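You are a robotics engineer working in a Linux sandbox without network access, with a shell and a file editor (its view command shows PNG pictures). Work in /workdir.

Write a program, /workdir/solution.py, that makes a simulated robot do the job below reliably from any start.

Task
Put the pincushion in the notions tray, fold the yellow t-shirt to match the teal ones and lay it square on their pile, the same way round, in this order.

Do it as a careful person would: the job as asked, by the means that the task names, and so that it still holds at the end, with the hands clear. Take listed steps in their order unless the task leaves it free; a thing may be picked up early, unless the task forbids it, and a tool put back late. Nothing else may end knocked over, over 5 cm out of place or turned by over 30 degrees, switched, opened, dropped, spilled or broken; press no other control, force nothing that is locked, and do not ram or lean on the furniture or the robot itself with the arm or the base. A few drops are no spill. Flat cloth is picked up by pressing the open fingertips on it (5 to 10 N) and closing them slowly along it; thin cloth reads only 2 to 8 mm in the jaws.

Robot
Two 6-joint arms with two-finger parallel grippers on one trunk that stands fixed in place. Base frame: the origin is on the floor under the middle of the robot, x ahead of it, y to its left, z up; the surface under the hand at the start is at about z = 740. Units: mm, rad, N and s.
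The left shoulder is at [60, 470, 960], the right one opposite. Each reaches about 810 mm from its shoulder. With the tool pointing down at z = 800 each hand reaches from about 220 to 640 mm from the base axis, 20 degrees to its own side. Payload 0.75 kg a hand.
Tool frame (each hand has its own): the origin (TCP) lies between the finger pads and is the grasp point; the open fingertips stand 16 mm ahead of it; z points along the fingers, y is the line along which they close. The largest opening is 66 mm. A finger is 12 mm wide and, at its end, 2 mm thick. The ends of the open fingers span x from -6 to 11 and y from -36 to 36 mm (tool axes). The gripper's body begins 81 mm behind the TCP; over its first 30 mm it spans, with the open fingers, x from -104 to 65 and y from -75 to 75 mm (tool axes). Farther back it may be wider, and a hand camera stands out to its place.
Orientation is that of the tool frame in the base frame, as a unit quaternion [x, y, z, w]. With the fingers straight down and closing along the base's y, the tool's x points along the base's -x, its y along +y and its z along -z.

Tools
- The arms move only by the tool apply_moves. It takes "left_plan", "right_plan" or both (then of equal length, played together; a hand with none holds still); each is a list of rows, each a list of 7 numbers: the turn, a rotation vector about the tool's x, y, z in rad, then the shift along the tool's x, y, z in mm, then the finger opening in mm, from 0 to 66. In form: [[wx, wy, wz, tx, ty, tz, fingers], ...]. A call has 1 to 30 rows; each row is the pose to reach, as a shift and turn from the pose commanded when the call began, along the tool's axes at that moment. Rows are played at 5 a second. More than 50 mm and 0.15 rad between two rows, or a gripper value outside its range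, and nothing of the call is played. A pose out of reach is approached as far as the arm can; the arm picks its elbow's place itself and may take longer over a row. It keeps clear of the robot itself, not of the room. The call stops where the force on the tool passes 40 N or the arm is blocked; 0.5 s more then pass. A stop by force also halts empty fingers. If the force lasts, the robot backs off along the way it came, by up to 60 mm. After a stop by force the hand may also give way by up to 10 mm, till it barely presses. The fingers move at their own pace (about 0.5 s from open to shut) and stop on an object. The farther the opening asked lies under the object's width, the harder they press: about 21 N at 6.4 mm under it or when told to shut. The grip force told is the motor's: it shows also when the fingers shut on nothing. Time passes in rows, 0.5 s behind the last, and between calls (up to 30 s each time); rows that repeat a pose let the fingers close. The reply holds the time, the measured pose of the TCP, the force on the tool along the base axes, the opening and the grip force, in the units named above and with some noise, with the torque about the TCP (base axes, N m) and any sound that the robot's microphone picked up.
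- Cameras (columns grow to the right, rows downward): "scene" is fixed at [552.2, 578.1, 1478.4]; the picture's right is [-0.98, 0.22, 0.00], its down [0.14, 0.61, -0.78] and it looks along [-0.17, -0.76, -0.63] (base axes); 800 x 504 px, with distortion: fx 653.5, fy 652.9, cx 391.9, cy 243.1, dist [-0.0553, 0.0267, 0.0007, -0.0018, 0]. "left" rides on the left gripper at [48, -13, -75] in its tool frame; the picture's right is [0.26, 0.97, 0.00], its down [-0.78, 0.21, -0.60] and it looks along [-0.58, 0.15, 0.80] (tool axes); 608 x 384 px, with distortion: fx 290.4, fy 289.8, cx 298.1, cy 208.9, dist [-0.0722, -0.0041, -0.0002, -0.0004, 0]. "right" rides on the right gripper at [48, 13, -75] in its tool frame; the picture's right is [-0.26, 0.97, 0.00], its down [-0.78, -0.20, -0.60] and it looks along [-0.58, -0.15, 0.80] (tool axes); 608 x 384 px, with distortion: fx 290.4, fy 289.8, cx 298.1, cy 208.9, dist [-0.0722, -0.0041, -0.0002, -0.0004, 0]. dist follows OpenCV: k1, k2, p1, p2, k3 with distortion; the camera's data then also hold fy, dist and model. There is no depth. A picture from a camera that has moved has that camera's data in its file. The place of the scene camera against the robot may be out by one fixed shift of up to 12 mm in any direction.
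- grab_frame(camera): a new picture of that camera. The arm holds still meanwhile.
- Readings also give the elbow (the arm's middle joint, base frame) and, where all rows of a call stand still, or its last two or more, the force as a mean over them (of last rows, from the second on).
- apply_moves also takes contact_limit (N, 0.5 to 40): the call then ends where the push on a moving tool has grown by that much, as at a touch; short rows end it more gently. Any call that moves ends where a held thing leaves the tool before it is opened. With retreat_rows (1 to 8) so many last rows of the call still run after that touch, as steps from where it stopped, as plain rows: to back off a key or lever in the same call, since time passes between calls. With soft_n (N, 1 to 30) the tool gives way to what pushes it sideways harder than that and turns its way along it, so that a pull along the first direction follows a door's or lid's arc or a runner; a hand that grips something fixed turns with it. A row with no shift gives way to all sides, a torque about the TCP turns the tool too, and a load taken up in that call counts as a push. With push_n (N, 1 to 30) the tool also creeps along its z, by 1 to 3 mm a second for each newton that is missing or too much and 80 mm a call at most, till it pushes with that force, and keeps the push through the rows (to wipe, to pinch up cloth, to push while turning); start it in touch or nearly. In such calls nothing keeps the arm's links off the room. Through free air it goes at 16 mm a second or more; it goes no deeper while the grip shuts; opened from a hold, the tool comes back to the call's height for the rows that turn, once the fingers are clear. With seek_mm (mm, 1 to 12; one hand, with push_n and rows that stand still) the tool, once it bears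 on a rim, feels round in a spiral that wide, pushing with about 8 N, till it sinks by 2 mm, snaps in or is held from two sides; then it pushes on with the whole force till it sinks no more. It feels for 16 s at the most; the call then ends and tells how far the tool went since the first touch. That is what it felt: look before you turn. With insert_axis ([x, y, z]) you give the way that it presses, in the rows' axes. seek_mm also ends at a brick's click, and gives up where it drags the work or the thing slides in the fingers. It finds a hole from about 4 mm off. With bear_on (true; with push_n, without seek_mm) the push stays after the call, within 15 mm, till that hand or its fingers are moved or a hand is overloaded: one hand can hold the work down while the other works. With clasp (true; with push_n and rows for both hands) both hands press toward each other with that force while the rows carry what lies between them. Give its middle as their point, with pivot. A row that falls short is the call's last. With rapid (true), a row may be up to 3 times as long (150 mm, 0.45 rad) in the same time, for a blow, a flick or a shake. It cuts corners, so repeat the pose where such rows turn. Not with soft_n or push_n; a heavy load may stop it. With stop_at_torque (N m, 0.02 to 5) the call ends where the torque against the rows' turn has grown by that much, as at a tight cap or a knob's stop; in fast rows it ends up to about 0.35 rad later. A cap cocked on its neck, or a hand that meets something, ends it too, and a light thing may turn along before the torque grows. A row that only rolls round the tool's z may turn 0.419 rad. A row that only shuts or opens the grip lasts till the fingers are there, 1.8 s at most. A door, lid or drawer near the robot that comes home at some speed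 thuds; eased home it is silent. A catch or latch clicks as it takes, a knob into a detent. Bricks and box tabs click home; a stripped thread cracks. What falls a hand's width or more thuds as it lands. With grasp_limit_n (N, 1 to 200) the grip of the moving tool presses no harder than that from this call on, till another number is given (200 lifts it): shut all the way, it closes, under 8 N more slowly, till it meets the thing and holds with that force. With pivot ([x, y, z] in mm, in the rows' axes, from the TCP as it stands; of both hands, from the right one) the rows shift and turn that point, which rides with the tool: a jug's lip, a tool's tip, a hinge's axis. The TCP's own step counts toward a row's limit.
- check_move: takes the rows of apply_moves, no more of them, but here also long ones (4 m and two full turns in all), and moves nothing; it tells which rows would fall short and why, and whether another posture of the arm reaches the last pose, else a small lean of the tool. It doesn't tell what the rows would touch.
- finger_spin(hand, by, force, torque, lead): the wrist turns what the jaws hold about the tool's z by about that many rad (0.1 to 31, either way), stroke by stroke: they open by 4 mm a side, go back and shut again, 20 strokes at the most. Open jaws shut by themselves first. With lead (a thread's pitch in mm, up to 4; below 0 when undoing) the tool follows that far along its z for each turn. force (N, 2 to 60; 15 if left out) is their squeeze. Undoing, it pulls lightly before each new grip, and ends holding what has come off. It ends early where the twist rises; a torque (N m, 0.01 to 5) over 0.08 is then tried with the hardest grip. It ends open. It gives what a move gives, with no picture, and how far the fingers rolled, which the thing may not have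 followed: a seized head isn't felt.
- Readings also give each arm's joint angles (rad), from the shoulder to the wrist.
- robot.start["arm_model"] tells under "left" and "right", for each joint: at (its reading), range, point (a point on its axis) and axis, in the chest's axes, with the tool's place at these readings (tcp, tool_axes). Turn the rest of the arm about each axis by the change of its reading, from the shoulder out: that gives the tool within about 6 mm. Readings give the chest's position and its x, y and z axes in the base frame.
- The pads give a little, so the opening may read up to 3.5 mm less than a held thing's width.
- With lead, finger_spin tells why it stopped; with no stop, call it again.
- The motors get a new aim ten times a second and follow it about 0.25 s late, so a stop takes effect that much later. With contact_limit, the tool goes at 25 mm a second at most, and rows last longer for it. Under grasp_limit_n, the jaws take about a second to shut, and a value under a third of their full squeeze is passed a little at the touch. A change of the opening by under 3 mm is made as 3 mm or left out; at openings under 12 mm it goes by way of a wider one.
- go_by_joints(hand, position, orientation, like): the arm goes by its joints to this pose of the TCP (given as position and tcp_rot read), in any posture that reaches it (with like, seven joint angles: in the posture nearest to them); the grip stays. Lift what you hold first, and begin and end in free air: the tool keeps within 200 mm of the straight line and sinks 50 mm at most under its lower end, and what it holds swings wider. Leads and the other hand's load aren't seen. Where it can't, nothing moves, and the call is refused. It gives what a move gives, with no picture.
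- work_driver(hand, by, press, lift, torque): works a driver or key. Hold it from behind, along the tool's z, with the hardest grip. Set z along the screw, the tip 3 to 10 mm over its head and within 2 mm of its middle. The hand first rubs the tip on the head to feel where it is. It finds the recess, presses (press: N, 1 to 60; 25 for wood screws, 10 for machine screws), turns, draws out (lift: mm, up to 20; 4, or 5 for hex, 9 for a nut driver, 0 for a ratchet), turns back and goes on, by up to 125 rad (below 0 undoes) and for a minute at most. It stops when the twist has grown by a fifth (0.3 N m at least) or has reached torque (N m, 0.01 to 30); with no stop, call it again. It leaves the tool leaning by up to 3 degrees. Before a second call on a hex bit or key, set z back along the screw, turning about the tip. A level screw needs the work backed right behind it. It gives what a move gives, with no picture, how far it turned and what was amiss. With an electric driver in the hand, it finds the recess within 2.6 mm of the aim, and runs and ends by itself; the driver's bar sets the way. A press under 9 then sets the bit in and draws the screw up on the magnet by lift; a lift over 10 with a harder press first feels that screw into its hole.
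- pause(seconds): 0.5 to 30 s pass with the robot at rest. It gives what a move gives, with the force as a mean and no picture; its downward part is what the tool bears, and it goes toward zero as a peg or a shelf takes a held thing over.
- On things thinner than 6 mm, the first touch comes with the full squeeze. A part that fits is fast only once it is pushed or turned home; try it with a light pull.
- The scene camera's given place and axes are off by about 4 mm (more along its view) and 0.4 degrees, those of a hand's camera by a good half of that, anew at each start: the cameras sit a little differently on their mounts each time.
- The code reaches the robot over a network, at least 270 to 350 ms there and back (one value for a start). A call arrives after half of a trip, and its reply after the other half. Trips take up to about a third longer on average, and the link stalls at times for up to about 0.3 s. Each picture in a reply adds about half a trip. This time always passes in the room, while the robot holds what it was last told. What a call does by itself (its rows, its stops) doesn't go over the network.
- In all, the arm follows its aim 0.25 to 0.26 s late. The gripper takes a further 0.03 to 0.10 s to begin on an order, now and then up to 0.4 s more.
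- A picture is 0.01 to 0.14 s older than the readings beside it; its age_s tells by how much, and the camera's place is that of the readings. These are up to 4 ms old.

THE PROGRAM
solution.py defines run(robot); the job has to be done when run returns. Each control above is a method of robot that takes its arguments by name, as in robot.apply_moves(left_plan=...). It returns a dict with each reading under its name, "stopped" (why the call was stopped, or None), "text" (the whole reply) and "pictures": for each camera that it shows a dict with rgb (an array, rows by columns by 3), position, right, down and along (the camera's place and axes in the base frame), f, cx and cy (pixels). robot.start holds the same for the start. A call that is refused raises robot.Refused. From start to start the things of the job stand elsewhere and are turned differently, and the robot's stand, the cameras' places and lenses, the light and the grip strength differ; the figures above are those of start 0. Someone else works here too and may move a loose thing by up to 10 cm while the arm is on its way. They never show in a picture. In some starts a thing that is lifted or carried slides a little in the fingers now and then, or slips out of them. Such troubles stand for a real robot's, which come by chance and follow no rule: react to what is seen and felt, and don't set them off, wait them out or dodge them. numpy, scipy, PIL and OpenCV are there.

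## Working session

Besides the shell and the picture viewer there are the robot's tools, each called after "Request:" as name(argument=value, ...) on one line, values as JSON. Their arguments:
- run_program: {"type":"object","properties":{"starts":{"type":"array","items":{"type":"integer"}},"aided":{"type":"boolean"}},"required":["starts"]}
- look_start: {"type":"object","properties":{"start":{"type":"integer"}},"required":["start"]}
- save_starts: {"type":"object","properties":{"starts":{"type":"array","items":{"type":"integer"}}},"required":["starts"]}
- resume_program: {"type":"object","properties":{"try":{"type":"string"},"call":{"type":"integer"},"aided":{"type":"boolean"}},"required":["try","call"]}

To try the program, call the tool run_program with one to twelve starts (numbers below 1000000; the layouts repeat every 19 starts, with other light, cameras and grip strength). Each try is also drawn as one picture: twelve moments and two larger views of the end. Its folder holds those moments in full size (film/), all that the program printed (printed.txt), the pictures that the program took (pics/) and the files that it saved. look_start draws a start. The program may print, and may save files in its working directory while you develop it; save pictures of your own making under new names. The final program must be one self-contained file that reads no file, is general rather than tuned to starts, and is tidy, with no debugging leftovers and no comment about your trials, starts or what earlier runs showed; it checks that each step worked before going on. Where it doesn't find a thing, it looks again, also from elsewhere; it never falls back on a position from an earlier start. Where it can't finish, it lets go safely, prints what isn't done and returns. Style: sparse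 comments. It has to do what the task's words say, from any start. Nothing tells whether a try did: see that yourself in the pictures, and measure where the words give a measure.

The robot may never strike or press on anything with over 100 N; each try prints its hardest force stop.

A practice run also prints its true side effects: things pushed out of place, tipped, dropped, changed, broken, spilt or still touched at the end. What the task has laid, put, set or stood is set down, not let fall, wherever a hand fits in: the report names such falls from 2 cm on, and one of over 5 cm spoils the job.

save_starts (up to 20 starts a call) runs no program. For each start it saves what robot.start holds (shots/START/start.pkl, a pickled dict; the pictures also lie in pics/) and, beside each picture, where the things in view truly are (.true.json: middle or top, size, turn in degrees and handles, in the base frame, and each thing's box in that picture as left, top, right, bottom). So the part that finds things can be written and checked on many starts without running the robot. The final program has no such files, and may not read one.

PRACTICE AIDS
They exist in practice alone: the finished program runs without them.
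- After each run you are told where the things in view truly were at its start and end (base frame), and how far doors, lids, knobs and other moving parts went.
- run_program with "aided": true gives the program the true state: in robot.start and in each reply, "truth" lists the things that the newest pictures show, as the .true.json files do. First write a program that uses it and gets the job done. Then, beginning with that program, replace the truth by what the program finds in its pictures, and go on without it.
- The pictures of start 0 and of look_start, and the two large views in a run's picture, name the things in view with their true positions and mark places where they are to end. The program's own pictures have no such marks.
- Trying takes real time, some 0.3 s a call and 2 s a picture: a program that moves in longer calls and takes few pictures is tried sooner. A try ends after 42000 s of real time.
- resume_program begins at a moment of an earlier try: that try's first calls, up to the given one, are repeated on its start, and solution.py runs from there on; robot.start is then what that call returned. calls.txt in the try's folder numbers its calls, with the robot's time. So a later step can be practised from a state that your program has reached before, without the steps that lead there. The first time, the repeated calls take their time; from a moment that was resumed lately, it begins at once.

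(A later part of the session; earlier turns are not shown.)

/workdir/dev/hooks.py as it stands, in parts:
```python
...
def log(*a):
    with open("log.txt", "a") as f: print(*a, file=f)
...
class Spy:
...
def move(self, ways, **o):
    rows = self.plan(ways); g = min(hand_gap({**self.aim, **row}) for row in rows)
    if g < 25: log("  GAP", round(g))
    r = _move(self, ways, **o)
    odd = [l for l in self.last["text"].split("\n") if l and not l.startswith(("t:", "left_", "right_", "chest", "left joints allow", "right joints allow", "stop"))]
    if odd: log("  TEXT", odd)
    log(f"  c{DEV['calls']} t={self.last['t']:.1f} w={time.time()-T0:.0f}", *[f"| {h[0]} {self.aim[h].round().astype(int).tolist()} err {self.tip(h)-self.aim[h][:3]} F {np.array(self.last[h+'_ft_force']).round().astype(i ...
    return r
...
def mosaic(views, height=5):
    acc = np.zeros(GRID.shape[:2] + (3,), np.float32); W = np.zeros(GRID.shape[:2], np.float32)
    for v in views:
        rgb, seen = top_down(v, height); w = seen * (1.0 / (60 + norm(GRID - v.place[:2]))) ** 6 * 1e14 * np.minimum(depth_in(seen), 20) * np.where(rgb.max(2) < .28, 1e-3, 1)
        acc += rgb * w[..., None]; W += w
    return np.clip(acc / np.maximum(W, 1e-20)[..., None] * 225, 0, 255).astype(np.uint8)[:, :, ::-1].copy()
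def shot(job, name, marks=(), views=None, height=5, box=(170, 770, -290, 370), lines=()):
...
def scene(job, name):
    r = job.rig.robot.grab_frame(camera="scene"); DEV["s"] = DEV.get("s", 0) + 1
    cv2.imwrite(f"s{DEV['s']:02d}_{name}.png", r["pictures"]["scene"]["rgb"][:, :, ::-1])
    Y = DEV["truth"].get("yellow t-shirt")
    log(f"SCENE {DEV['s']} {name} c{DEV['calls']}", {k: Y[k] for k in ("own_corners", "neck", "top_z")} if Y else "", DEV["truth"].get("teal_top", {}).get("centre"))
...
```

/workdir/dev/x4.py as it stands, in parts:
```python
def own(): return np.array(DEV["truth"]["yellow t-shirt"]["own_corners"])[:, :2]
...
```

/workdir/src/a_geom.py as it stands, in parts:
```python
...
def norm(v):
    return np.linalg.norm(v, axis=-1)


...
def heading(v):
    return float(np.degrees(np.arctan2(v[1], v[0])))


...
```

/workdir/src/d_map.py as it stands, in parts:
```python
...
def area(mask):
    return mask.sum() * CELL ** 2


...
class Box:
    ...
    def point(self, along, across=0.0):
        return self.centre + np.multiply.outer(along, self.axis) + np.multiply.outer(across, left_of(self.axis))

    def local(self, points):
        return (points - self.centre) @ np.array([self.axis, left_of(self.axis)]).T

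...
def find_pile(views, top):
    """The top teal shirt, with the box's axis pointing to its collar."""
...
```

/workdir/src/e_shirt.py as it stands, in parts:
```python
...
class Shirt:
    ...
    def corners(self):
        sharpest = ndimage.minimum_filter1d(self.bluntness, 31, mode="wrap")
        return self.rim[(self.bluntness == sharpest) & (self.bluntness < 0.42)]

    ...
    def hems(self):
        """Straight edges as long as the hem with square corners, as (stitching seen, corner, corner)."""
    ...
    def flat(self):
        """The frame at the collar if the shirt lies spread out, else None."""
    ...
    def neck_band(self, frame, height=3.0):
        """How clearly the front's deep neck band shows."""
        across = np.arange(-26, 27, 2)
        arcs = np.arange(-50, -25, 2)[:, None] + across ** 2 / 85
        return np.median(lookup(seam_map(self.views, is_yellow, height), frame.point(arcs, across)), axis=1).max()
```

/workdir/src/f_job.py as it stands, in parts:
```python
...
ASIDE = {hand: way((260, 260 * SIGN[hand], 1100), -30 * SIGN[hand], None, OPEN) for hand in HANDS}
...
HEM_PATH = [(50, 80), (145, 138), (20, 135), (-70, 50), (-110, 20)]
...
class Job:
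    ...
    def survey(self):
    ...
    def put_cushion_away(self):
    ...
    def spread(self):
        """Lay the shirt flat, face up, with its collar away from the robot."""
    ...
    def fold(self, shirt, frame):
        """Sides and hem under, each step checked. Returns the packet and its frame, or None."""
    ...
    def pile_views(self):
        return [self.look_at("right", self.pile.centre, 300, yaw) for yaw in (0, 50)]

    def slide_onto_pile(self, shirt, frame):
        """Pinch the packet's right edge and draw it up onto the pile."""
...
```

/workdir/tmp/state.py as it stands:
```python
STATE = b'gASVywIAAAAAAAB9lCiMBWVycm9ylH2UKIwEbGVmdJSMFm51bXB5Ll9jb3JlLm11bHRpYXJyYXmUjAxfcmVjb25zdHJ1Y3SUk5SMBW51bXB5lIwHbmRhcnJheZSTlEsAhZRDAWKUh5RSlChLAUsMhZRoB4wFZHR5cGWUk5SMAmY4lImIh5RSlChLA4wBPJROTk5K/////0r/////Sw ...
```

```bash
cd /workdir && cat dev/build.sh dev/hooks.py dev/x4.py dev/x6.py dev/fake.py dev/loadv.py dev/res.py dev/state.py
```

```text
#!/bin/sh
cd /workdir; cat src/[a-y]_*.py dev/hooks.py "$@" > solution.py; python3 -c "import ast;ast.parse(open('solution.py').read())"; wc -l solution.py
import time, pickle, os, traceback
np.set_printoptions(suppress=True, linewidth=220, precision=1)
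T0 = time.time(); DEV = dict(n=0, truth={}, calls=0)
def log(*a):
    with open("log.txt", "a") as f: print(*a, file=f)
def show(m): return np.ascontiguousarray(np.swapaxes(m, 0, 1)[::-1, ::-1])
class Spy:
    def __init__(s, robot): s.r = robot; s.start = robot.start; s.Refused = robot.Refused; s.note(robot.start)
    def note(s, r):
        for t in r.get("truth", []) or []:
            n = t["name"]
            if "teal" in n: n = "teal_top" if t["centre"][2] > 760 else "teal_low"
            if n == "notions tray" and "top" not in t: continue
            DEV["truth"][n] = t
        if "t" in r: DEV["t"] = r["t"]
        return r
    def __getattr__(s, k):
        def f(**kw):
            DEV["calls"] += 1
            return s.note(getattr(s.r, k)(**kw))
        return f
BALLS = np.array([(0, 48, -110, 32), (0, -48, -110, 32), (0, 0, -110, 36), (50, 0, -95, 24), (-98, 0, -140, 34), (-55, 0, -145, 22), (0, 0, -160, 40), (0, 0, -216, 48), (0, 0, -50, 25)], float)
def balls(h, a):
    R = tool(a[3], a[4:6]); _, pts = joint_lines(h, a[:3] - FINGERTIP * R[:, 2], R)
    return np.vstack([a[:3] + BALLS[:, :3] @ R.T, np.linspace(pts[3], pts[2], 6)]), np.r_[BALLS[:, 3], [48] * 6]
def hand_gap(aims):
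    (p, r), (q, s) = (balls(h, aims[h]) for h in HANDS); return (norm(p[:, None] - q) - r[:, None] - s).min()
_move = Rig.move
def move(self, ways, **o):
    rows = self.plan(ways); g = min(hand_gap({**self.aim, **row}) for row in rows)
    if g < 25: log("  GAP", round(g))
    r = _move(self, ways, **o)
    odd = [l for l in self.last["text"].split("\n") if l and not l.startswith(("t:", "left_", "right_", "chest", "left joints allow", "right joints allow", "stop"))]
    if odd: log("  TEXT", odd)
    log(f"  c{DEV['calls']} t={self.last['t']:.1f} w={time.time()-T0:.0f}", *[f"| {h[0]} {self.aim[h].round().astype(int).tolist()} err {self.tip(h)-self.aim[h][:3]} F {np.array(self.last[h+'_ft_force']).round().astype(int)} op {self.opening(h)}" for h in ways], r or "")
    return r
Rig.move = move
_view = Rig.view
def view(self, hand):
    v = _view(self, hand); DEV["n"] += 1; v.n = DEV["n"]
    pickle.dump(dict(hand=hand, place=v.place, axes=v.axes, K=v.K, dist=v.dist, R=v.R, lines=v.lines, read_place=v.read_place, read_axes=v.read_axes,
                     jpg=cv2.imencode(".png", np.clip(v.rgb * 180, 0, 255).astype(np.uint8))[1], truth=dict(DEV["truth"]), call=DEV["calls"]), open(f"v{v.n:03d}_{hand}.pkl", "wb"))
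    return v
Rig.view = view
def mosaic(views, height=5):
    acc = np.zeros(GRID.shape[:2] + (3,), np.float32); W = np.zeros(GRID.shape[:2], np.float32)
    for v in views:
        rgb, seen = top_down(v, height); w = seen * (1.0 / (60 + norm(GRID - v.place[:2]))) ** 6 * 1e14 * np.minimum(depth_in(seen), 20) * np.where(rgb.max(2) < .28, 1e-3, 1)
        acc += rgb * w[..., None]; W += w
    return np.clip(acc / np.maximum(W, 1e-20)[..., None] * 225, 0, 255).astype(np.uint8)[:, :, ::-1].copy()
def shot(job, name, marks=(), views=None, height=5, box=(170, 770, -290, 370), lines=()):
    im = mosaic(views or job.views, height); px = lambda p: tuple(int(round(c)) for c in (np.asarray(p[:2]) - ORIGIN) / CELL)
    Y = DEV["truth"].get("yellow t-shirt")
    if Y:
        for c, col in zip(Y["own_corners"] + [Y["neck"]], [(255, 0, 0), (255, 200, 0), (0, 0, 255), (255, 0, 255), (0, 160, 0)]): cv2.circle(im, px(c), 2, col, -1)
    for m in marks: cv2.drawMarker(im, px(m), (0, 0, 0), cv2.MARKER_TILTED_CROSS, 6)
    for l in lines: cv2.polylines(im, [np.array([px(p) for p in l])], True, (200, 0, 0), 1)
    a, b = px(box[::2]), px(box[1::2]); im = show(im[max(a[1], 0):b[1], max(a[0], 0):b[0]])
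    DEV["s"] = DEV.get("s", 0) + 1; cv2.imwrite(f"m{DEV['s']:02d}_{name}.png", im)
    pickle.dump(dict(error=job.rig.error, sides=job.sides, pile=job.pile and vars(job.pile), tray=job.tray and vars(job.tray)), open("state.pkl", "wb"))
    log(f"SHOT {DEV['s']} {name} c{DEV['calls']} v{DEV['n']}", {k: Y[k] for k in ("own_corners", "neck", "lies_open", "top_z", "corners")} if Y else "")
def scene(job, name):
    r = job.rig.robot.grab_frame(camera="scene"); DEV["s"] = DEV.get("s", 0) + 1
    cv2.imwrite(f"s{DEV['s']:02d}_{name}.png", r["pictures"]["scene"]["rgb"][:, :, ::-1])
    Y = DEV["truth"].get("yellow t-shirt")
    log(f"SCENE {DEV['s']} {name} c{DEV['calls']}", {k: Y[k] for k in ("own_corners", "neck", "top_z")} if Y else "", DEV["truth"].get("teal_top", {}).get("centre"))
def hand_pic(job, hand, name):
    v = job.rig.view(hand); DEV["s"] = DEV.get("s", 0) + 1
    cv2.imwrite(f"s{DEV['s']:02d}_{name}.png", np.clip(v.rgb * 220, 0, 255).astype(np.uint8)[:, :, ::-1])
def restore(job):
    import base64; S = pickle.loads(base64.b64decode(STATE)); job.set_table(S["error"], S["sides"])
    job.pile, job.tray = Box(**S["pile"]), Box(**S["tray"])
    for h in HANDS: job.rig.adopt(h, job.rig.opening(h))
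def layout(robot):
    return int(np.argmin(norm(np.array(STARTS) - robot.start["left_position"])))
STARTS = [[288.4,18.2,1037.7],[347.8,56.5,970.0],[342.8,85.1,1005.0],[285.6,46.8,1056.9],[351.0,38.0,1004.6],[347.5,64.6,1024.0],[340.4,94.2,1029.4],[351.7,21.0,969.2],[336.0,109.4,1001.5],[286.6,39.9,1045.4],[341.7,88.3,970.6],[327.7,132.1,1031.3],[321.6,147.2,1045.0],[331.7,122.3,1008.4],[344.3,75.4,970.4],[333.5,116.2,1030.3],[324.5,141.7,1061.6],[338.0,103.2,971.2],[275.7,86.8,1047.9]]
def run(robot):
    job = Job(Spy(robot))
    try: experiment(job, layout(robot))
    except Exception:
        log(traceback.format_exc()); print(traceback.format_exc()[-300:])
    print("wall", round(time.time() - T0), "t", DEV.get("t"))
def own(): return np.array(DEV["truth"]["yellow t-shirt"]["own_corners"])[:, :2]
class Frame:
    def __init__(s, o, u): s.o, s.u = o, u; s.v = left_of(u) * np.sign(left_of(u)[1])
    def __call__(s, a, b): return s.o + a * s.u + b * s.v
    def loc(s, P): return (P - s.o) @ np.array([s.u, s.v]).T
def frame(job):
    C = own(); hem = (C[0] + C[1]) / 2; u = left_of(unit(C[0] - C[1])); W = Frame(hem, u * np.sign(u @ (GRID[job.shirt].mean(axis=0) - hem))); o = W.loc(outline(job.shirt))
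    band = o[(o[:, 0] > 80) & (o[:, 0] < 180)]; mid = (np.median(band[band[:, 1] > 0, 1]) + np.median(band[band[:, 1] < 0, 1])) / 2
    return Frame(W(np.median(o[(abs(o[:, 1]) < 70) & (o[:, 0] < 80), 0]), mid), W.u)
def half(job):
    rig = job.rig; W = frame(job); o = W.loc(outline(job.shirt))
    M = o[:, 0].max() - 190; band = o[abs(o[:, 0] - M) < 15, 1]; V = {"left": band.max() - 14, "right": band.min() + 14}; log("half", M, V)
    log("pinch", job.pinch({k: job.grip(k, W(M, V[k]), heading(SIGN[k] * W.v), 32) for k in HANDS}))
    P = lambda k, du, z, step=30: way(at(W(M + du, V[k] + 3 * SIGN[k]), z), step=step)
    rig.move({k: [job.rise(k, 12), P(k, 50, 125), P(k, 160, 205)] for k in HANDS}); scene(job, "apex")
    rig.move({k: [P(k, 160, 170), P(k, 35, 40), P(k, -5, 14)] for k in HANDS})
    job.release(HANDS); job.see_shirt(); shot(job, "half")
    return refit(job, Frame(W(M, 0), W.u))
def refit(job, W):
    o = W.loc(outline(job.shirt)); e = o[(abs(o[:, 1]) < 70) & (o[:, 0] < 70)]; k = np.polyfit(e[:, 1], e[:, 0], 1); log("refit", k)
    return Frame(W(k[1], 0), unit(W.u - k[0] * W.v))
def sides(job, W, F=76):
    rig = job.rig; yaw0 = heading(-left_of(W.v))
    for h in HANDS:
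        sg = SIGN[h]; o = W.loc(outline(job.shirt)); line = o[abs(o[:, 1] - sg * F) < 4]
        ends = [line[:, 0].min() + 14, line[:, 0].max() - 22]
        far = int(W.u[0] > 0); U = {h: ends[far], other(h): ends[1 - far]}; log("side", U)
        g = {k: job.grip(k, W(U[k], sg * F), yaw0, 34) for k in HANDS}; g[other(h)][4:6] = 22 * toward(yaw0)
        log("pinch", job.pinch(g))
        T = {k: U[k] + 2 * np.sign(U[k] - 100) for k in HANDS}
        P = lambda k, dv, z: way(at(W(T[k], sg * (F - dv)), z), lean=(22 + z / 10) * toward(yaw0) * (k != h), step=30)
        rig.move({k: [job.rise(k, 12), P(k, 40, 90), P(k, 120, 185), P(k, 135, 150)] for k in HANDS}); scene(job, "apex")
        rig.move({k: [P(k, 80, 52), P(k, 45, 28), P(k, 0, 16)] for k in HANDS})
        job.release(HANDS, 34); job.see_shirt(); shot(job, "side_" + h)
def end_shot(job):
    job.views = [job.look_at("right", job.pile.centre, 300, yaw) for yaw in (0, 50)]; c = job.pile.centre
    shot(job, "end", height=50, box=(c[0] - 170, c[0] + 170, c[1] - 170, c[1] + 170), lines=[[job.pile.point(a * 99.5, b * 90) for a, b in ((1, 1), (1, -1), (-1, -1), (-1, 1))]])
    scene(job, "end")
def transfer(job, u, back=85):
    rig = job.rig; B = Box.around(job.shirt, near=u); log("packet", vars(B)); rig.move({"left": [ASIDE["left"]]})
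    a = B.length / 2 - back; grip = B.point(a); yaw = heading(B.axis) % 180 - 90; yaw += 180 * (yaw < 0)
    log("pinch", job.pinch({"right": job.grip("right", grip, yaw, 66)}))
    d = job.pile.axis; end = job.pile.point(a); yaw1 = wrap(rig.aim["right"][3] + heading(d) - heading(B.axis)); log("yaw", yaw, yaw1)
    rig.move({"right": [job.rise("right", 15), way(at(grip, 150), step=25)]}); scene(job, "up")
    rig.move({"right": [way(at(end - 70 * d, 150), yaw1, step=30)]}); scene(job, "over")
    rig.move({"right": [way(at(end - 65 * d, 118), step=20), way(at(end + 8 * d, 70), step=15), way(at(end, 55), step=8)]}); scene(job, "down")
    rig.move({"right": [way(at(end, 42), step=5)] + [way(at(end, 42 + .3 * k), opening=o) for k, o in enumerate((14, 26, 38, 52, 66, 66))] + [way(at(end, 110), step=15)]})
    end_shot(job)
def drag(job, u, gap=60, high=80):
    rig = job.rig; B = Box.around(job.shirt, near=job.pile.axis); log("packet", vars(B)); rig.move({"left": [job.rise("left", 70), way((250, 130, 1130), -60, (-8, -15))]})
    o = B.local(outline(job.shirt)); edge = np.median(o[(abs(o[:, 0]) < 30) & (o[:, 1] < 0), 1]); inner = gap - 6
    grip = B.point(0, edge + inner - gap / 2); yaw = heading(B.axis)
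    log("pinch", job.pinch({"right": job.grip("right", grip, yaw, gap)}))
    yaw1 = heading(job.pile.axis); P = lambda v, z, step=20, o=None: way(at(job.pile.point(0, v), z), yaw1, opening=o, step=step); stop = -B.width / 2 + inner
    rig.move({"right": [job.rise("right", 15), way(at(grip - 40 * left_of(B.axis), high), step=15), P(100, high)]}); scene(job, "edge")
    for v in (50, 10, stop): rig.move({"right": [P(v, high)]}); scene(job, "on")
    rig.move({"right": [P(stop - 6, 54, 6)]}); scene(job, "low")
    rig.move({"right": [P(stop - 6, 54, 6)] + [P(stop - 6 - o / 2, 54 + k, o=o) for k, o in enumerate((14, 26, 38, 52, 66, 66))] + [P(stop - 39, 110, 15)]})
    end_shot(job)

def zlay2(job):
    rig = job.rig; W = frame(job); o = W.loc(outline(job.shirt)); L = o[:, 0].max(); band = o[abs(o[:, 0] - L + 50) < 15, 1]
    V = {"left": band.max() - 13, "right": band.min() + 13}; U = {k: o[abs(o[:, 1] - V[k]) < 4, 0].max() for k in HANDS}; log("strip", L, V, U)
    log("pinch", job.pinch({k: job.grip(k, W(U[k] - 12, V[k]), heading(SIGN[k] * W.v), 40) for k in HANDS}))
    hang = np.mean(list(U.values())) - 32; mid = W(L, (V["left"] + V["right"]) / 2)[1]; gap = V["left"] - V["right"] + 4
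    P = lambda k, x, z, lean=0, step=30: way(at((x, mid + SIGN[k] * gap / 2), z), lean=(lean, 0), step=step); x0 = W(L, 0)[0]
    rig.move({k: [job.rise(k, 15), P(k, x0 + 60, 130), P(k, x0 + 150, 300), P(k, x0 + 90, hang + 25), P(k, 320, hang + 25), way(), way()] for k in HANDS}); scene(job, "hang")
    top = 190 - 55
    rig.move({k: [P(k, 325, hang - 5), P(k, 330 + hang - top - 15, top + 15)] for k in HANDS}); scene(job, "hemlaid")
    fold = 330 + hang - top - 15
    rig.move({k: [P(k, fold - 50, top - 5, 10), P(k, fold - 105, top - 50, 25), P(k, fold - top, 24, 35, 20)] for k in HANDS}); scene(job, "laid")
    rig.move({k: [way(opening=30), way(), P(k, fold - top - 25, 60, 35)] for k in HANDS})
    job.see_shirt(); shot(job, "packet"); return W

def half_inner(job, inner=55, Lt=197):
    rig = job.rig; W = frame(job); o = W.loc(outline(job.shirt))
    M = o[:, 0].max() - Lt; band = o[abs(o[:, 0] - M) < 15, 1]; mid = (band.max() + band.min()) / 2; V = {k: mid + SIGN[k] * inner for k in HANDS}; log("half", M, V, band.min(), band.max())
    lean = {k: -SIGN[k] * 24 * W.v for k in HANDS}
    log("pinch", job.pinch({k: way(at(W(M, V[k])), heading(SIGN[k] * W.v), lean[k], 40) for k in HANDS}))
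    P = lambda k, du, z, step=30: way(at(W(M + du, V[k] + 1 * SIGN[k]), z), lean=lean[k], step=step)
    rig.move({k: [job.rise(k, 12), P(k, 50, 75), P(k, 135, 118)] for k in HANDS}); scene(job, "apex")
    rig.move({k: [P(k, 10, 118)] for k in HANDS}); scene(job, "flip")
    rig.move({k: [P(k, -70, 50), P(k, -110, 20)] for k in HANDS})
    job.release(HANDS, 40); job.see_shirt(); shot(job, "half"); return W
"""kinematic stand-in: checks row limits, draws flat things"""
import sys,os,pickle,numpy as np,cv2
from scipy.spatial.transform import Rotation as Rot
sys.path.insert(0,'/workdir/dev'); os.chdir('/workdir'); import layouts, calib1
class Fake:
    class Refused(Exception): pass
    def __init__(s,n,shape):
        s.start=pickle.load(open(f'/workdir/shots/{n}/start.pkl','rb')); s.T=layouts.things(n); s.T.update({k:v for k,v in layouts.things(n+19).items() if k not in s.T})
        s.p={};s.R={};s.g={};s.m={}; s.t=0; s.shape=shape; s.hold=None; s.rays={}
        for h in('left','right'):
            s.p[h]=np.array(s.start[h+'_position']);s.R[h]=Rot.from_quat(s.start[h+'_tcp_rot']).as_matrix();s.g[h]=66; c=s.start['pictures'][h]
            s.m[h]=s.R[h].T@(c['position']-s.p[h]),s.R[h].T@np.array([c['right'],c['down'],c['along']]).T
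            uv=np.stack(np.meshgrid(np.arange(608),np.arange(384)),-1).reshape(-1,2); s.rays[h]=calib1.rays(dict(c,right=np.eye(3)[0],down=np.eye(3)[1],along=np.eye(3)[2]),uv).reshape(384,608,3)
        tr=s.T['notions tray']['top']; s.near=tr[0]-375; s.left=np.clip(tr[1]+670,255,385); s.pin=np.array(s.T['pincushion']['centre'][:2]); s.start['truth']=s.truth()
    def truth(s):
        s.T['yellow t-shirt']['own_corners']=[[*s.poly()[i],741] for i in s.shape[1]]
        return list(s.T.values())
    def poly(s): return np.array(s.shape[0],float)+[s.near,0]
    def reply(s):
        r={'stopped':None,'text':'','t':s.t}
        for h in s.p: r.update({h+'_position':s.p[h].tolist(),h+'_tcp_rot':Rot.from_matrix(s.R[h]).as_quat().tolist(),h+'_opening':max(s.g[h],50 if s.hold==h else 3),h+'_ft_force':[0,0,0],h+'_joint angles':[0]*7})
        return r
    def go_by_joints(s,hand,position,orientation,like): s.p[hand]=np.array(position);s.R[hand]=Rot.from_quat(orientation).as_matrix(); s.t+=3; return s.reply()
    def pause(s,seconds): s.t+=seconds; return s.reply()
    def apply_moves(s,**k):
        ns={len(v) for n,v in k.items() if n.endswith('_plan')}; assert len(ns)==1 and 1<=min(ns)<=30; s.t+=.85+.2*min(ns); f=3 if k.get('rapid') else 1
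        for h in s.p:
            if h+'_plan' not in k: continue
            P=np.array(k[h+'_plan']); assert np.isfinite(P).all(); Q=np.vstack([np.zeros(7),P]); assert np.linalg.norm(np.diff(Q[:,3:6],axis=0),axis=1).max()<=50*f
            r=Rot.from_rotvec(Q[:,:3]); assert (r[:-1].inv()*r[1:]).magnitude().max()<=.15*f; assert P[:,6].min()>=0 and P[:,6].max()<=66
            s.p[h]=s.p[h]+s.R[h]@P[-1,3:6]; s.R[h]=s.R[h]@r[-1].as_matrix(); s.g[h]=P[-1,6]
            if s.g[h]<50 and s.p[h][2]<775 and np.linalg.norm(s.p[h][:2]-s.pin)<12: s.hold=h
            if s.hold==h: s.pin=s.p[h][:2].copy(); s.hold=h if s.g[h]<55 else None
        return s.reply()
    def grab_frame(s,camera):
        s.t+=.4; c=dict(s.start['pictures'][camera])
        if camera!='scene':
            h=camera; o=s.p[h]+s.R[h]@s.m[h][0]; A=s.R[h]@s.m[h][1]; c.update(position=o,right=A[:,0],down=A[:,1],along=A[:,2]); d=s.rays[h]@A.T
            im=np.zeros((384,608,3),np.float32)+[120,90,80]
            def draw(poly,z,col):
                m=np.zeros((1500,1100),np.uint8); cv2.fillPoly(m,[np.int32((np.array(poly)+[0,900])*16)],255,shift=4); P=(o[:2]+d[...,:2]*(o[2]-z)/np.maximum(-d[...,2:],1e-3)+[0,900]).astype(np.float32)
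                a=cv2.remap(m,P[...,0],P[...,1],1)[...,None]/255.; im[:]=im*(1-a)+a*col
            circ=lambda c,r:np.array(c[:2])+r*np.array([[np.cos(a),np.sin(a)] for a in np.arange(0,6.28,.2)])
            draw([[s.near,s.left],[s.near+663,s.left],[s.near+663,s.left-1000],[s.near,s.left-1000]],740,[220,220,220]); draw(s.poly(),743,[200,165,70])
            t=s.T['notions tray']; draw(layouts.box(t['top'],[170,110],t['yaw']),758,[190,160,112]); a=np.radians(t['yaw']); draw(circ(np.array(t['top'][:2])+48*np.array([np.cos(a),np.sin(a)]),24),758,[220,220,220])
            t=s.T['teal_top']; draw(layouts.box(t['centre'],t['size'],t['yaw']),776,[80,125,128]); a=np.radians(t['yaw']+90); draw(circ(np.array(t['centre'][:2])+60*np.array([np.cos(a),np.sin(a)]),15),776,[60,95,98])
            draw(circ(s.pin,26),758,[110,45,42]); im[cv2.imread(f'/workdir/tmp/mask_{h}.png',0)<90]=20; c['rgb']=cv2.GaussianBlur(im,(0,0),.8).astype(np.uint8)
        return {'pictures':{camera:c},'truth':s.truth(),'stopped':None,'text':''}
T=np.array([[0,145],[230,145],[255,200],[340,225],[380,50],[365,0],[380,-50],[340,-225],[255,-200],[230,-145],[0,-145]])
SH={'N':(T+[30,50],[0,10,3,7]),'F':(T*[-1,1]+[410,30],[0,10,3,7])}
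if __name__=='__main__':
    for n in map(int,sys.argv[2:]):
        os.chdir('/workdir'); r=Fake(n,SH[sys.argv[1]]); os.system(f'rm -rf tmp/fake; mkdir -p tmp/fake'); g={}; exec(compile(open('solution.py').read(),'/workdir/solution.py','exec'),g); os.chdir('tmp/fake'); print('start',n); g['run'](r)
import pickle,glob,sys
exec(''.join(open(f).read() for f in sorted(glob.glob('/workdir/src/[a-y]_*.py'))))
_h=open('/workdir/dev/hooks.py').read(); exec(_h[_h.index('def mosaic'):_h.index('def shot')]); exec(_h[_h.index('def show'):_h.index('class Spy')])
np.set_printoptions(suppress=True,linewidth=200,precision=1)
def loadv(f):
    d=pickle.load(open(f,'rb')); v=View.__new__(View); v.__dict__.update(d); v.rgb=cv2.imdecode(d['jpg'],1).astype(np.float32)/180
    m=np.zeros(v.rgb.shape[:2],np.uint8)
    for o in FINGERS[v.hand]: cv2.fillPoly(m,[np.array(o)],1)
    v.clear=m==0; return v
def views(run,ns=None): return [loadv(f) for f in sorted(glob.glob(run+'/v[0-9]*.pkl')) if ns is None or int(f.split('/')[-1][1:4]) in ns]
def vimg(v): return np.clip(v.rgb*220,0,255).astype(np.uint8)[:,:,::-1].copy()
def tile(ims,cols,f):
    H=max(i.shape[0] for i in ims); W=max(i.shape[1] for i in ims); ims=[cv2.copyMakeBorder(i,0,H-i.shape[0],0,W-i.shape[1],0) for i in ims]
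    while len(ims)%cols: ims.append(ims[0]*0)
    cv2.imwrite(f,np.vstack([np.hstack(ims[i:i+cols]) for i in range(0,len(ims),cols)]))
import sys,glob,cv2,numpy as np
# res.py run_dir [cols] [crop x0,y0,x1,y1 for scene pics] [height]
run=sys.argv[1]; cols=int(sys.argv[2]) if len(sys.argv)>2 else 4; crop=list(map(int,sys.argv[3].split(','))) if len(sys.argv)>3 and sys.argv[3]!='-' else None; H=int(sys.argv[4]) if len(sys.argv)>4 else 400
ims=[]
for f in sorted(glob.glob(f'runs/{run}/[ms][0-9]*.png'),key=lambda f:f.split('/')[-1][1:]):
    im=cv2.imread(f)
    if im.shape[1]==800 and crop: im=im[crop[1]:crop[3],crop[0]:crop[2]]
    if f.split('/')[-1][0]=='m' and im.shape[1]==330: im=im[20:,40:310]
    s=H/im.shape[0]; im=cv2.resize(im,None,fx=s,fy=s,interpolation=cv2.INTER_CUBIC if s>1 else cv2.INTER_AREA)[:H]; cv2.putText(im,f.split('/')[-1][1:-4],(3,14),0,0.5,(0,160,0),1); ims.append(im)
rows=[np.hstack(ims[i:i+cols]) for i in range(0,len(ims),cols)]; W=max(r.shape[1] for r in rows)
cv2.imwrite('tmp/a.png',np.vstack([cv2.copyMakeBorder(r,0,0,0,W-r.shape[1],0) for r in rows]))
import sys,os,base64
exec(open('/workdir/dev/loadv.py').read())
run=sys.argv[1]
if os.path.exists(run+'/state.pkl'): b=open(run+'/state.pkl','rb').read()
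else:
    V=views(run,range(1,14)); e,s,_=calibrate(V); T=V[-1].truth; t=T['teal_top']; r=T['notions tray']
    b=pickle.dumps(dict(error=e,sides=s,pile=dict(centre=np.array(t['centre'][:2]),axis=toward(t['yaw']+90),length=199,width=180),tray=dict(centre=np.array(r['top'][:2]),axis=toward(r['yaw']),length=170,width=110))); print(s,e)
open('/workdir/tmp/state.py','w').write(f'STATE = {base64.b64encode(b)!r}\n')
```

View /workdir/start0/pics/000_scene.png

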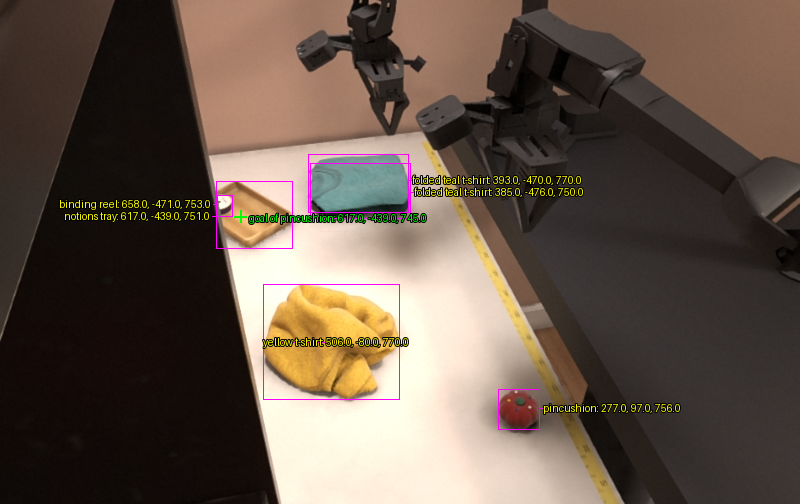

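```bash
cd /workdir && ls runs/017_start14 runs/006_start14 | head -80; ls runs/*.png 2>/dev/null | head; cat dev/x1.py | head -100
```

```text
runs/006_start14:
calls.txt
film
film.png
log.txt
m01_heap.png
m03_line.png
m05_line.png
m07_hem.png
m09_flat.png
m10_side_left.png
m11_side_right.png
m13_packet.png
m17_end.png
pics
printed.txt
s02_hang1.png
s04_hang2.png
s06_hang2.png
s08_hang2.png
s12_half.png
s14_packet_up.png
s15_packet_over.png
s16_packet_down.png
solution.py
v001_left.pkl
v002_left.pkl
v003_left.pkl
v004_left.pkl
v005_left.pkl
v006_right.pkl
v007_right.pkl
v008_right.pkl
v009_right.pkl
v010_right.pkl
v011_right.pkl
v012_left.pkl
v013_right.pkl
v014_left.pkl
v015_right.pkl
v016_left.pkl
v017_left.pkl
v018_right.pkl
v019_right.pkl
v020_right.pkl
v021_left.pkl
v022_right.pkl
v023_right.pkl
v024_right.pkl
v025_right.pkl
v026_left.pkl
v027_right.pkl
v028_left.pkl
v029_right.pkl
v030_left.pkl
v031_right.pkl
v032_left.pkl
v033_right.pkl
v034_left.pkl
v035_right.pkl
v036_left.pkl
v037_right.pkl
v038_left.pkl
v039_right.pkl
v040_left.pkl
v041_right.pkl
v042_left.pkl
v043_right.pkl
v044_right.pkl
v045_right.pkl
v046_left.pkl
v047_right.pkl

runs/017_start14:
calls.txt
film
film.png
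log.txt
m06_end.png
pics
def own(): return np.array(DEV["truth"]["yellow t-shirt"]["own_corners"])[:, :2]
def which(p): d = norm(own() - p); return f"{['hem0','hem1','A','B'][d.argmin()]}@{d.min():.0f}"
def tip_of_heap(job):
    o = outline(job.shirt); core = grow(grow(job.shirt, -44), 44)
    out = lookup(depth_in(~core), o)
    return o[np.argmax(out + 0.1 * o[:, 1])]
def out_grip(hand, xy): return (xy, heading(outward(hand, xy)), 0)
def stretch_lay(job, gap, yc, x0, x1, high, low=35):
    rig = job.rig; now = {h: rig.aim[h] for h in HANDS}
    xm = np.mean([now[h][0] for h in HANDS]); span = min(norm(now["left"][:2] - now["right"][:2]), gap)
    P = lambda h, x, g, z: way((x, yc + SIGN[h] * g / 2, TABLE + z), -20 * SIGN[h])
    r = rig.move({h: [job.rise(h, 40), P(h, min(xm, 560), span - 25, 200), P(h, (x0 + xm) / 2, gap, high), P(h, x0, gap, high)] for h in HANDS})
    log("gap", gap, norm(rig.tip("left") - rig.tip("right"))); scene(job, "hang2")
    r = r or rig.move({h: [P(h, x1, gap - 5, low), P(h, x1, gap - 20, 14)] for h in HANDS})
    job.release(HANDS); return r
def experiment(job, L):
    rig = job.rig; T = DEV["truth"]
    N = L in (8, 6, 13, 9, 12); collar_grip = L in (17, 14, 11)
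    views = job.survey(); near, far, right, left = job.sides
    log("sides", job.sides, "err", {h: np.r_[np.degrees(e[:9]), e[9:]] for h, e in rig.error.items()})
    log("cushion", job.cushion, T["pincushion"]["centre"], "tray", job.tray.centre, T["notions tray"]["top"], "pile", vars(job.pile), T["teal_top"])
    job.put_cushion_away()
    log("cushion", job.cushion, T["pincushion"]["centre"], "tray", vars(job.tray), T["notions tray"]["top"])
    v = [job.look_at("right", job.pile.centre, 300, yaw) for yaw in (0, 50)]; job.pile = find_pile(v, job.top)[0]; log("pile", vars(job.pile), T["teal_top"])
    job.see_shirt(); A = tip_of_heap(job); shot(job, "heap", [A]); log("tip", which(A))
    lo, hi = job.free_width(near, 520); yc = max(0, lo + 235); log("free", lo, hi, yc)
    log("pinch", job.pinch({"left": out_grip("left", job.inset(A, 10))}, clear=120))
    lo = max(lo + 55, -190); hi = min(hi - 50, 290); x = max(near + 130, 370)
    if N:
        rig.move({"left": [job.rise("left", 120), way((x + 20, max(lo + 30, -130), 1270))]}); scene(job, "hang1")
        rig.move({"left": [way((x, hi, 775))]})
    else:
        rig.move({"left": [job.rise("left", 120), way((x + 20, hi, 1270))]}); scene(job, "hang1")
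        rig.move({"left": [way((x, lo, 770))]})
    held = rig.tip("left")[:2]; job.release(["left"])
    for attempt in range(3):
        job.see_shirt(); o = outline(job.shirt)
        if attempt == 0:
            a = o[np.argmax(norm(o - held))]; b = o[np.argmax(norm(o - a))]
        else:
            C = own(); onrim = norm(C[:2, None] - o).min(axis=1); log("hem", norm(C[0] - C[1]), onrim)
            if norm(C[0] - C[1]) > 215 and onrim.max() < 25: break
            a, b = C[2], C[3]
        a, b = sorted([a, b], key=lambda p: -p[1]); shot(job, "line", [a, b]); log("ends", which(a), which(b), norm(a - b))
        ga, gb = job.inset(a, 10), job.inset(b, 10)
        log("pinch", job.pinch({"left": out_grip("left", ga), "right": out_grip("right", gb)}, clear=80))
        stretch_lay(job, min(norm(ga - gb) + 25, 430), yc, 650, near + 75, 400)
    for attempt in range(2):
        job.see_shirt(); C = own(); a, b = sorted([C[0], C[1]], key=lambda p: -p[1]); shot(job, "hem", [a, b])
        ga, gb = job.inset(a, 12), job.inset(b, 12)
        log("pinch", job.pinch({"left": (ga, -15, 0), "right": (gb, 15, 0)}, clear=70))
        if N:
            yc = max(0, job.free_width(near + 230, near + 420)[0] + 235); stretch_lay(job, 275, yc, 690, near + 30, 440, 25)
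        else: stretch_lay(job, 275, yc, near - 15, near + 410, 440, 25)
        job.see_shirt(); shot(job, "flat"); log("area", area(job.shirt))
        if T["yellow t-shirt"]["lies_open"] > 0.8 or N: break
    C = own(); hem = (C[0] + C[1]) / 2; u = left_of(unit(C[0] - C[1])); u = u * np.sign(u @ (GRID[job.shirt].mean(axis=0) - hem))
    v = left_of(u) * np.sign(left_of(u)[1]); W = lambda a, b: hem + a * u + b * v
    loc = lambda P: (P - hem) @ np.array([u, v]).T
    yaw0 = heading(-left_of(v)); F = 86
    def fold(h, xy, to, apex, tilt=0):
        ok = job.pinch({h: (xy, yaw0, tilt)}, clear=60); log("fold pinch", ok)
        rig.move({h: [job.rise(h, 12), way(at(xy + .3 * (to - xy), apex)), way(at(xy + .65 * (to - xy), apex)), way(at(to, 16))]}, step=30); job.release([h], 30)
    for h in HANDS:
        sg = SIGN[h]; o = loc(outline(job.shirt)); side = o[(o[:, 1] * sg > 0)]
        e = (side[(side[:, 0] > 10) & (side[:, 0] < 50), 1] * sg).max(); sl = side[side[:, 1] * sg > (side[:, 1] * sg).max() - 18].mean(axis=0); log("edge", e, "sleeve", sl)
        rig.move({other(h): [job.rise(other(h), 70), ASIDE[other(h)]]})
        fold(h, W(22, sg * (e - 6)), W(22, sg * (2 * F - e + 6)), 40)
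        s = abs(sl[1]); fold(h, W(sl[0], sg * s), W(sl[0], sg * (2 * F - s)), 0.75 * (s - F))
        job.see_shirt(); shot(job, "side_" + h)
    o = loc(outline(job.shirt)); Ln = o[:, 0].max(); band = o[(o[:, 0] > 5) & (o[:, 0] < 50)]; e = {"left": band[:, 1].max(), "right": band[:, 1].min()}; log("strip", Ln, e, o[:, 1].min(), o[:, 1].max())
    g = {h: e[h] - SIGN[h] * 10 for h in HANDS}
    log("pinch", job.pinch({h: (W(20, g[h]), yaw0, -18 * SIGN[h]) for h in HANDS}, clear=60))
    end = Ln - 15 - 20; lean = {h: -18 * SIGN[h] * v for h in HANDS}
    rig.move({h: [job.rise(h, 15)] + [way(at(W(20 + f * (end - 20), g[h]), z), lean=lean[h]) for f, z in ((.25, 110), (.5, 150), (.8, 100), (1, 28))] for h in HANDS}, step=35)
    scene(job, "half"); job.release(HANDS, 30)
    job.see_shirt(); B = Box.around(job.shirt, near=u); shot(job, "packet"); log("packet", vars(B))
    rig.move({"left": [ASIDE["left"]]})
    sg = 1 if collar_grip else -1; o = B.local(outline(job.shirt)); mid = o[(abs(o[:, 1]) < 15) & (o[:, 0] * sg > 0)]; edge = abs(mid[:, 0]).mean()
    into = -sg * B.axis; yaw = wrap(heading(into) - 90, 180) % 180
    grip = B.point(sg * (edge - (12 if collar_grip else 6))); tilt = 15 * np.sign(into @ left_of(toward(yaw)))
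    log("pinch", job.pinch({"right": (grip, yaw, tilt)}, opening=56, clear=70))
    d = sg * job.pile.axis; end = job.pile.centre + d * (edge - 8)
    yaw1 = rig.aim["right"][3] + wrap(heading(d) - heading(into)); yaw1 = wrap(yaw1); log("yaw", yaw, yaw1)
    rig.move({"right": [job.rise("right", 20), way(at(grip + 40 * into, 140)), way(at(grip + 80 * into, 265))]}, step=35); scene(job, "packet_up")
    rig.move({"right": [way(at(end - 215 * d, 265), yaw1)]}, step=35); scene(job, "packet_over")
    rig.move({"right": [way(at(end - 190 * d, 225)), way(at(end, 62))]}, step=30); scene(job, "packet_down"); job.release(["right"], 40)
    job.views = [job.look_at("right", job.pile.centre, 300, yaw) for yaw in (0, 50)]; c = job.pile.centre
    shot(job, "end", height=50, box=(c[0] - 200, c[0] + 200, c[1] - 220, c[1] + 220), lines=[[job.pile.point(a * 99.5, b * 90) for a, b in ((1, 1), (1, -1), (-1, -1), (-1, 1))]])
    job.overlook()
```

```bash
cd /workdir && python3 - <<'E'
s=open('dev/hooks.py').read()
s=s.replace('im = mosaic(views or job.views, height)','im = mosaic(views, height)')
s=s.replace('def run(robot):\n    job = Job(Spy(robot))','''def own(): return np.array(DEV["truth"]["yellow t-shirt"]["own_corners"])[:, :2]
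def which(p):
    if "yellow t-shirt" not in DEV["truth"]: return "?"
    d = norm(own() - p[:2]); return f"{['hem0','hem1','A','B'][d.argmin()]}@{d.min():.0f}"
def traced(name):
    f = getattr(Job, name)
    def g(job, *a, **k):
        log(f"> {name} c{DEV['calls']}"); r = f(job, *a, **k); log(f"< {name}", r if isinstance(r, (bool, list, type(None))) else ""); return r
    setattr(Job, name, g)
for _n in ("survey", "take_cushion", "set_cushion", "string_out", "shake_out", "spread", "tuck_side", "tuck_hem", "slide_onto_pile"): traced(_n)
_pinch = Job.pinch
def pinch(job, grips, *a, **k):
    log("PINCH", {h: None if g is None else (g[:2].round().tolist(), which(g)) for h, g in grips.items()}); r = _pinch(job, grips, *a, **k); log("  held", r); return r
Job.pinch = pinch
_see = Job.see_shirt
def see_shirt(job, *a, **k):
    s = _see(job, *a, **k); H = sorted(s.hems(), key=lambda f: -f[0]); F = s.flat()
    shot(job, "see", marks=list(s.corners()), views=s.views, lines=[h[1:] for h in H[:1]])
    log("  area", area(s.mask), "hems", [(round(float(h[0]), 3), which(h[1]), which(h[2])) for h in H], "flat", F and (F.centre, round(heading(F.axis), 1), round(float(s.neck_band(F)), 4)))
    return s
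Job.see_shirt = see_shirt
def end_shot(job, views):
    c = job.pile.centre
    shot(job, "end", views=views, height=50, box=(c[0] - 170, c[0] + 170, c[1] - 170, c[1] + 170), lines=[[job.pile.point(a * 99.5, b * 90) for a, b in ((1, 1), (1, -1), (-1, -1), (-1, 1))]])
    log("TEAL", DEV["truth"].get("teal_top"))
def run(robot):
    job = Job(Spy(robot))''')
open('dev/hooks.py','w').write(s)
E
cat > dev/y1.py <<'E'
def face_up(job, shirt, frame):
    Y = DEV["truth"]["yellow t-shirt"]; up = bool(frame.local(own()[2])[1] < 0); log("FACE", up, round(float(shirt.neck_band(frame)), 4)); return up
Job.face_up = face_up
def note(job, name, shirt, frame, *a): log("NOTE", name, frame.centre, round(heading(frame.axis), 1), *a)
Job.note = note
def experiment(job, L):
    T = DEV["truth"]
    HEM_PATH[1:3] = [((140, 145, 150)[L % 3], (125, 138, 150)[L % 3]), (20, (122, 135, 147)[L % 3])]; log("HEM", HEM_PATH)
    job.survey()
    log("sides", job.sides, "cushion", job.cushion, T["pincushion"]["centre"], "tray", job.tray.centre, T["notions tray"].get("top"), "pile", vars(job.pile), T["teal_top"])
    job.put_cushion_away()
    log("cushion", job.cushion, T["pincushion"]["centre"], "tray", vars(job.tray), T["notions tray"].get("top"))
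    shirt, frame = job.fold(*job.spread())
    job.rig.move({"left": [ASIDE["left"]]})
    job.pile = find_pile(job.pile_views(), job.top)[0]; log("pile", vars(job.pile), T["teal_top"])
    job.slide_onto_pile(shirt, frame)
    end_shot(job, job.pile_views()); scene(job, "end")
E
sed -i 's/s.T\[.yellow t-shirt.\]\[.own_corners.\]=/s.T["yellow t-shirt"].update(neck=[0,0,0],lies_open=1,top_z=0,corners=0); &/' dev/fake.py
dev/build.sh dev/y1.py && time python3 dev/fake.py N 14 && cut -c1-220 tmp/fake/log.txt | tail -60
```

```text
1230 solution.py
start 14
a, **k); log(f"< {name}", r if isinstance(r, (bool, list, type(None))) else ""); return r
                                          ~^^^^^^^^^^^^^^
  File "/workdir/solution.py", line 1027, in spread
    raise Failed("the t-shirt could not be spread out")
Failed: the t-shirt could not be spread out

wall 38 t 573.1499999999993
  c204 t=485.2 w=33 | l [273, 183, 762, -53, 0, 0, 30] err [-0.6 -1.1  1.1] F [0 0 0] op 30.0 
  c205 t=488.9 w=34 | l [271, 186, 732, -53, 0, 0, 0] err [ 3.8 -7.1  7.9] F [0 0 0] op 3 
  held True
  c206 t=491.5 w=34 | r [260, -260, 1100, 30, 0, 0, 66] err [-1.8 -1.   5.2] F [0 0 0] op 66.0 
  c208 t=499.2 w=34 | l [370, -182, 768, -53, 16, -34, 0] err [-0.3 -7.7 16.3] F [0 0 0] op 3 
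  c209 t=501.3 w=34 | l [370, -182, 818, -53, 16, -34, 34] err [  0.9 -10.3  41.2] F [0 0 0] op 34.0 
< string_out True
  c210 t=504.5 w=34 | l [329, 178, 1137, -3, -18, -11, 66] err [-0.3  1.2  9.7] F [0 0 0] op 66.0 | r [345, -142, 1150, -19, -19, 21, 66] err [ 0.1 -0.8  8.3] F [0 0 0] op 66.0 
SHOT 18 see c212 v59 {'own_corners': [[np.float64(264.0), np.float64(195.0), 741], [np.float64(264.0), np.float64(-95.0), 741], [np.float64(604.0), np.float64(275.0), 741], [np.float64(604.0), np.float64(-175.0), 741]], 
  area 120088.0 hems [(0.02, 'hem0@5', 'hem1@5')] flat (array([639.2,  46. ]), -0.7, 0.0008)
FACE False 0.0008
> string_out c212
PINCH {'left': ([273.0, 183.0], 'hem0@15')}
  c213 t=509.2 w=35 | l [273, 183, 762, -53, 0, 0, 30] err [-0.6 -1.1  1.1] F [0 0 0] op 30.0 
  c214 t=512.8 w=35 | l [271, 186, 732, -53, 0, 0, 0] err [ 3.8 -7.1  7.9] F [0 0 0] op 3 
  held True
  c215 t=515.5 w=35 | r [260, -260, 1100, 30, 0, 0, 66] err [-1.8 -1.   5.2] F [0 0 0] op 66.0 
  c217 t=523.2 w=35 | l [370, -182, 768, -53, 16, -34, 0] err [-0.3 -7.7 16.3] F [0 0 0] op 3 
  c218 t=525.2 w=35 | l [370, -182, 818, -53, 16, -34, 34] err [  0.9 -10.3  41.2] F [0 0 0] op 34.0 
< string_out True
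  c219 t=528.5 w=35 | l [329, 178, 1137, -3, -18, -11, 66] err [-0.3  1.2  9.7] F [0 0 0] op 66.0 | r [345, -142, 1150, -19, -19, 21, 66] err [ 0.1 -0.8  8.3] F [0 0 0] op 66.0 
SHOT 19 see c221 v61 {'own_corners': [[np.float64(264.0), np.float64(195.0), 741], [np.float64(264.0), np.float64(-95.0), 741], [np.float64(604.0), np.float64(275.0), 741], [np.float64(604.0), np.float64(-175.0), 741]], 
  area 120088.0 hems [(0.02, 'hem0@5', 'hem1@5')] flat (array([639.2,  46. ]), -0.7, 0.0008)
FACE False 0.0008
> string_out c221
PINCH {'left': ([273.0, 183.0], 'hem0@15')}
  c222 t=533.1 w=37 | l [273, 183, 762, -53, 0, 0, 30] err [-0.6 -1.1  1.1] F [0 0 0] op 30.0 
  c223 t=536.8 w=37 | l [271, 186, 732, -53, 0, 0, 0] err [ 3.8 -7.1  7.9] F [0 0 0] op 3 
  held True
  c224 t=539.4 w=37 | r [260, -260, 1100, 30, 0, 0, 66] err [-1.8 -1.   5.2] F [0 0 0] op 66.0 
  c226 t=547.1 w=37 | l [370, -182, 768, -53, 16, -34, 0] err [-0.3 -7.7 16.3] F [0 0 0] op 3 
  c227 t=549.2 w=37 | l [370, -182, 818, -53, 16, -34, 34] err [  0.9 -10.3  41.2] F [0 0 0] op 34.0 
< string_out True
  c228 t=552.4 w=37 | l [329, 178, 1137, -3, -18, -11, 66] err [-0.3  1.2  9.7] F [0 0 0] op 66.0 | r [345, -142, 1150, -19, -19, 21, 66] err [ 0.1 -0.8  8.3] F [0 0 0] op 66.0 
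SHOT 20 see c230 v63 {'own_corners': [[np.float64(264.0), np.float64(195.0), 741], [np.float64(264.0), np.float64(-95.0), 741], [np.float64(604.0), np.float64(275.0), 741], [np.float64(604.0), np.float64(-175.0), 741]], 
  area 120088.0 hems [(0.02, 'hem0@5', 'hem1@5')] flat (array([639.2,  46. ]), -0.7, 0.0008)
FACE False 0.0008
> string_out c230
PINCH {'left': ([273.0, 183.0], 'hem0@15')}
  c231 t=557.1 w=38 | l [273, 183, 762, -53, 0, 0, 30] err [-0.6 -1.1  1.1] F [0 0 0] op 30.0 
  c232 t=560.7 w=38 | l [271, 186, 732, -53, 0, 0, 0] err [ 3.8 -7.1  7.9] F [0 0 0] op 3 
  held True
  c233 t=563.4 w=38 | r [260, -260, 1100, 30, 0, 0, 66] err [-1.8 -1.   5.2] F [0 0 0] op 66.0 
  c235 t=571.1 w=38 | l [370, -182, 768, -53, 16, -34, 0] err [-0.3 -7.7 16.3] F [0 0 0] op 3 
  c236 t=573.1 w=38 | l [370, -182, 818, -53, 16, -34, 34] err [  0.9 -10.3  41.2] F [0 0 0] op 34.0 
< string_out True
Traceback (most recent call last):
  File "/workdir/solution.py", line 1210, in run
    try: experiment(job, layout(robot))
         ~~~~~~~~~~^^^^^^^^^^^^^^^^^^^^
  File "/workdir/solution.py", line 1226, in experiment
    shirt, frame = job.fold(*job.spread())
                             ~~~~~~~~~~^^
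  File "/workdir/solution.py", line 1190, in g
    log(f"> {name} c{DEV['calls']}"); r = f(job, *a, **k); log(f"< {name}", r if isinstance(r, (bool, list, type(None))) else ""); return r
                                          ~^^^^^^^^^^^^^^
  File "/workdir/solution.py", line 1027, in spread
    raise Failed("the t-shirt could not be spread out")
Failed: the t-shirt could not be spread out

real	0m39.376s
user	0m32.673s
sys	0m4.259s
```

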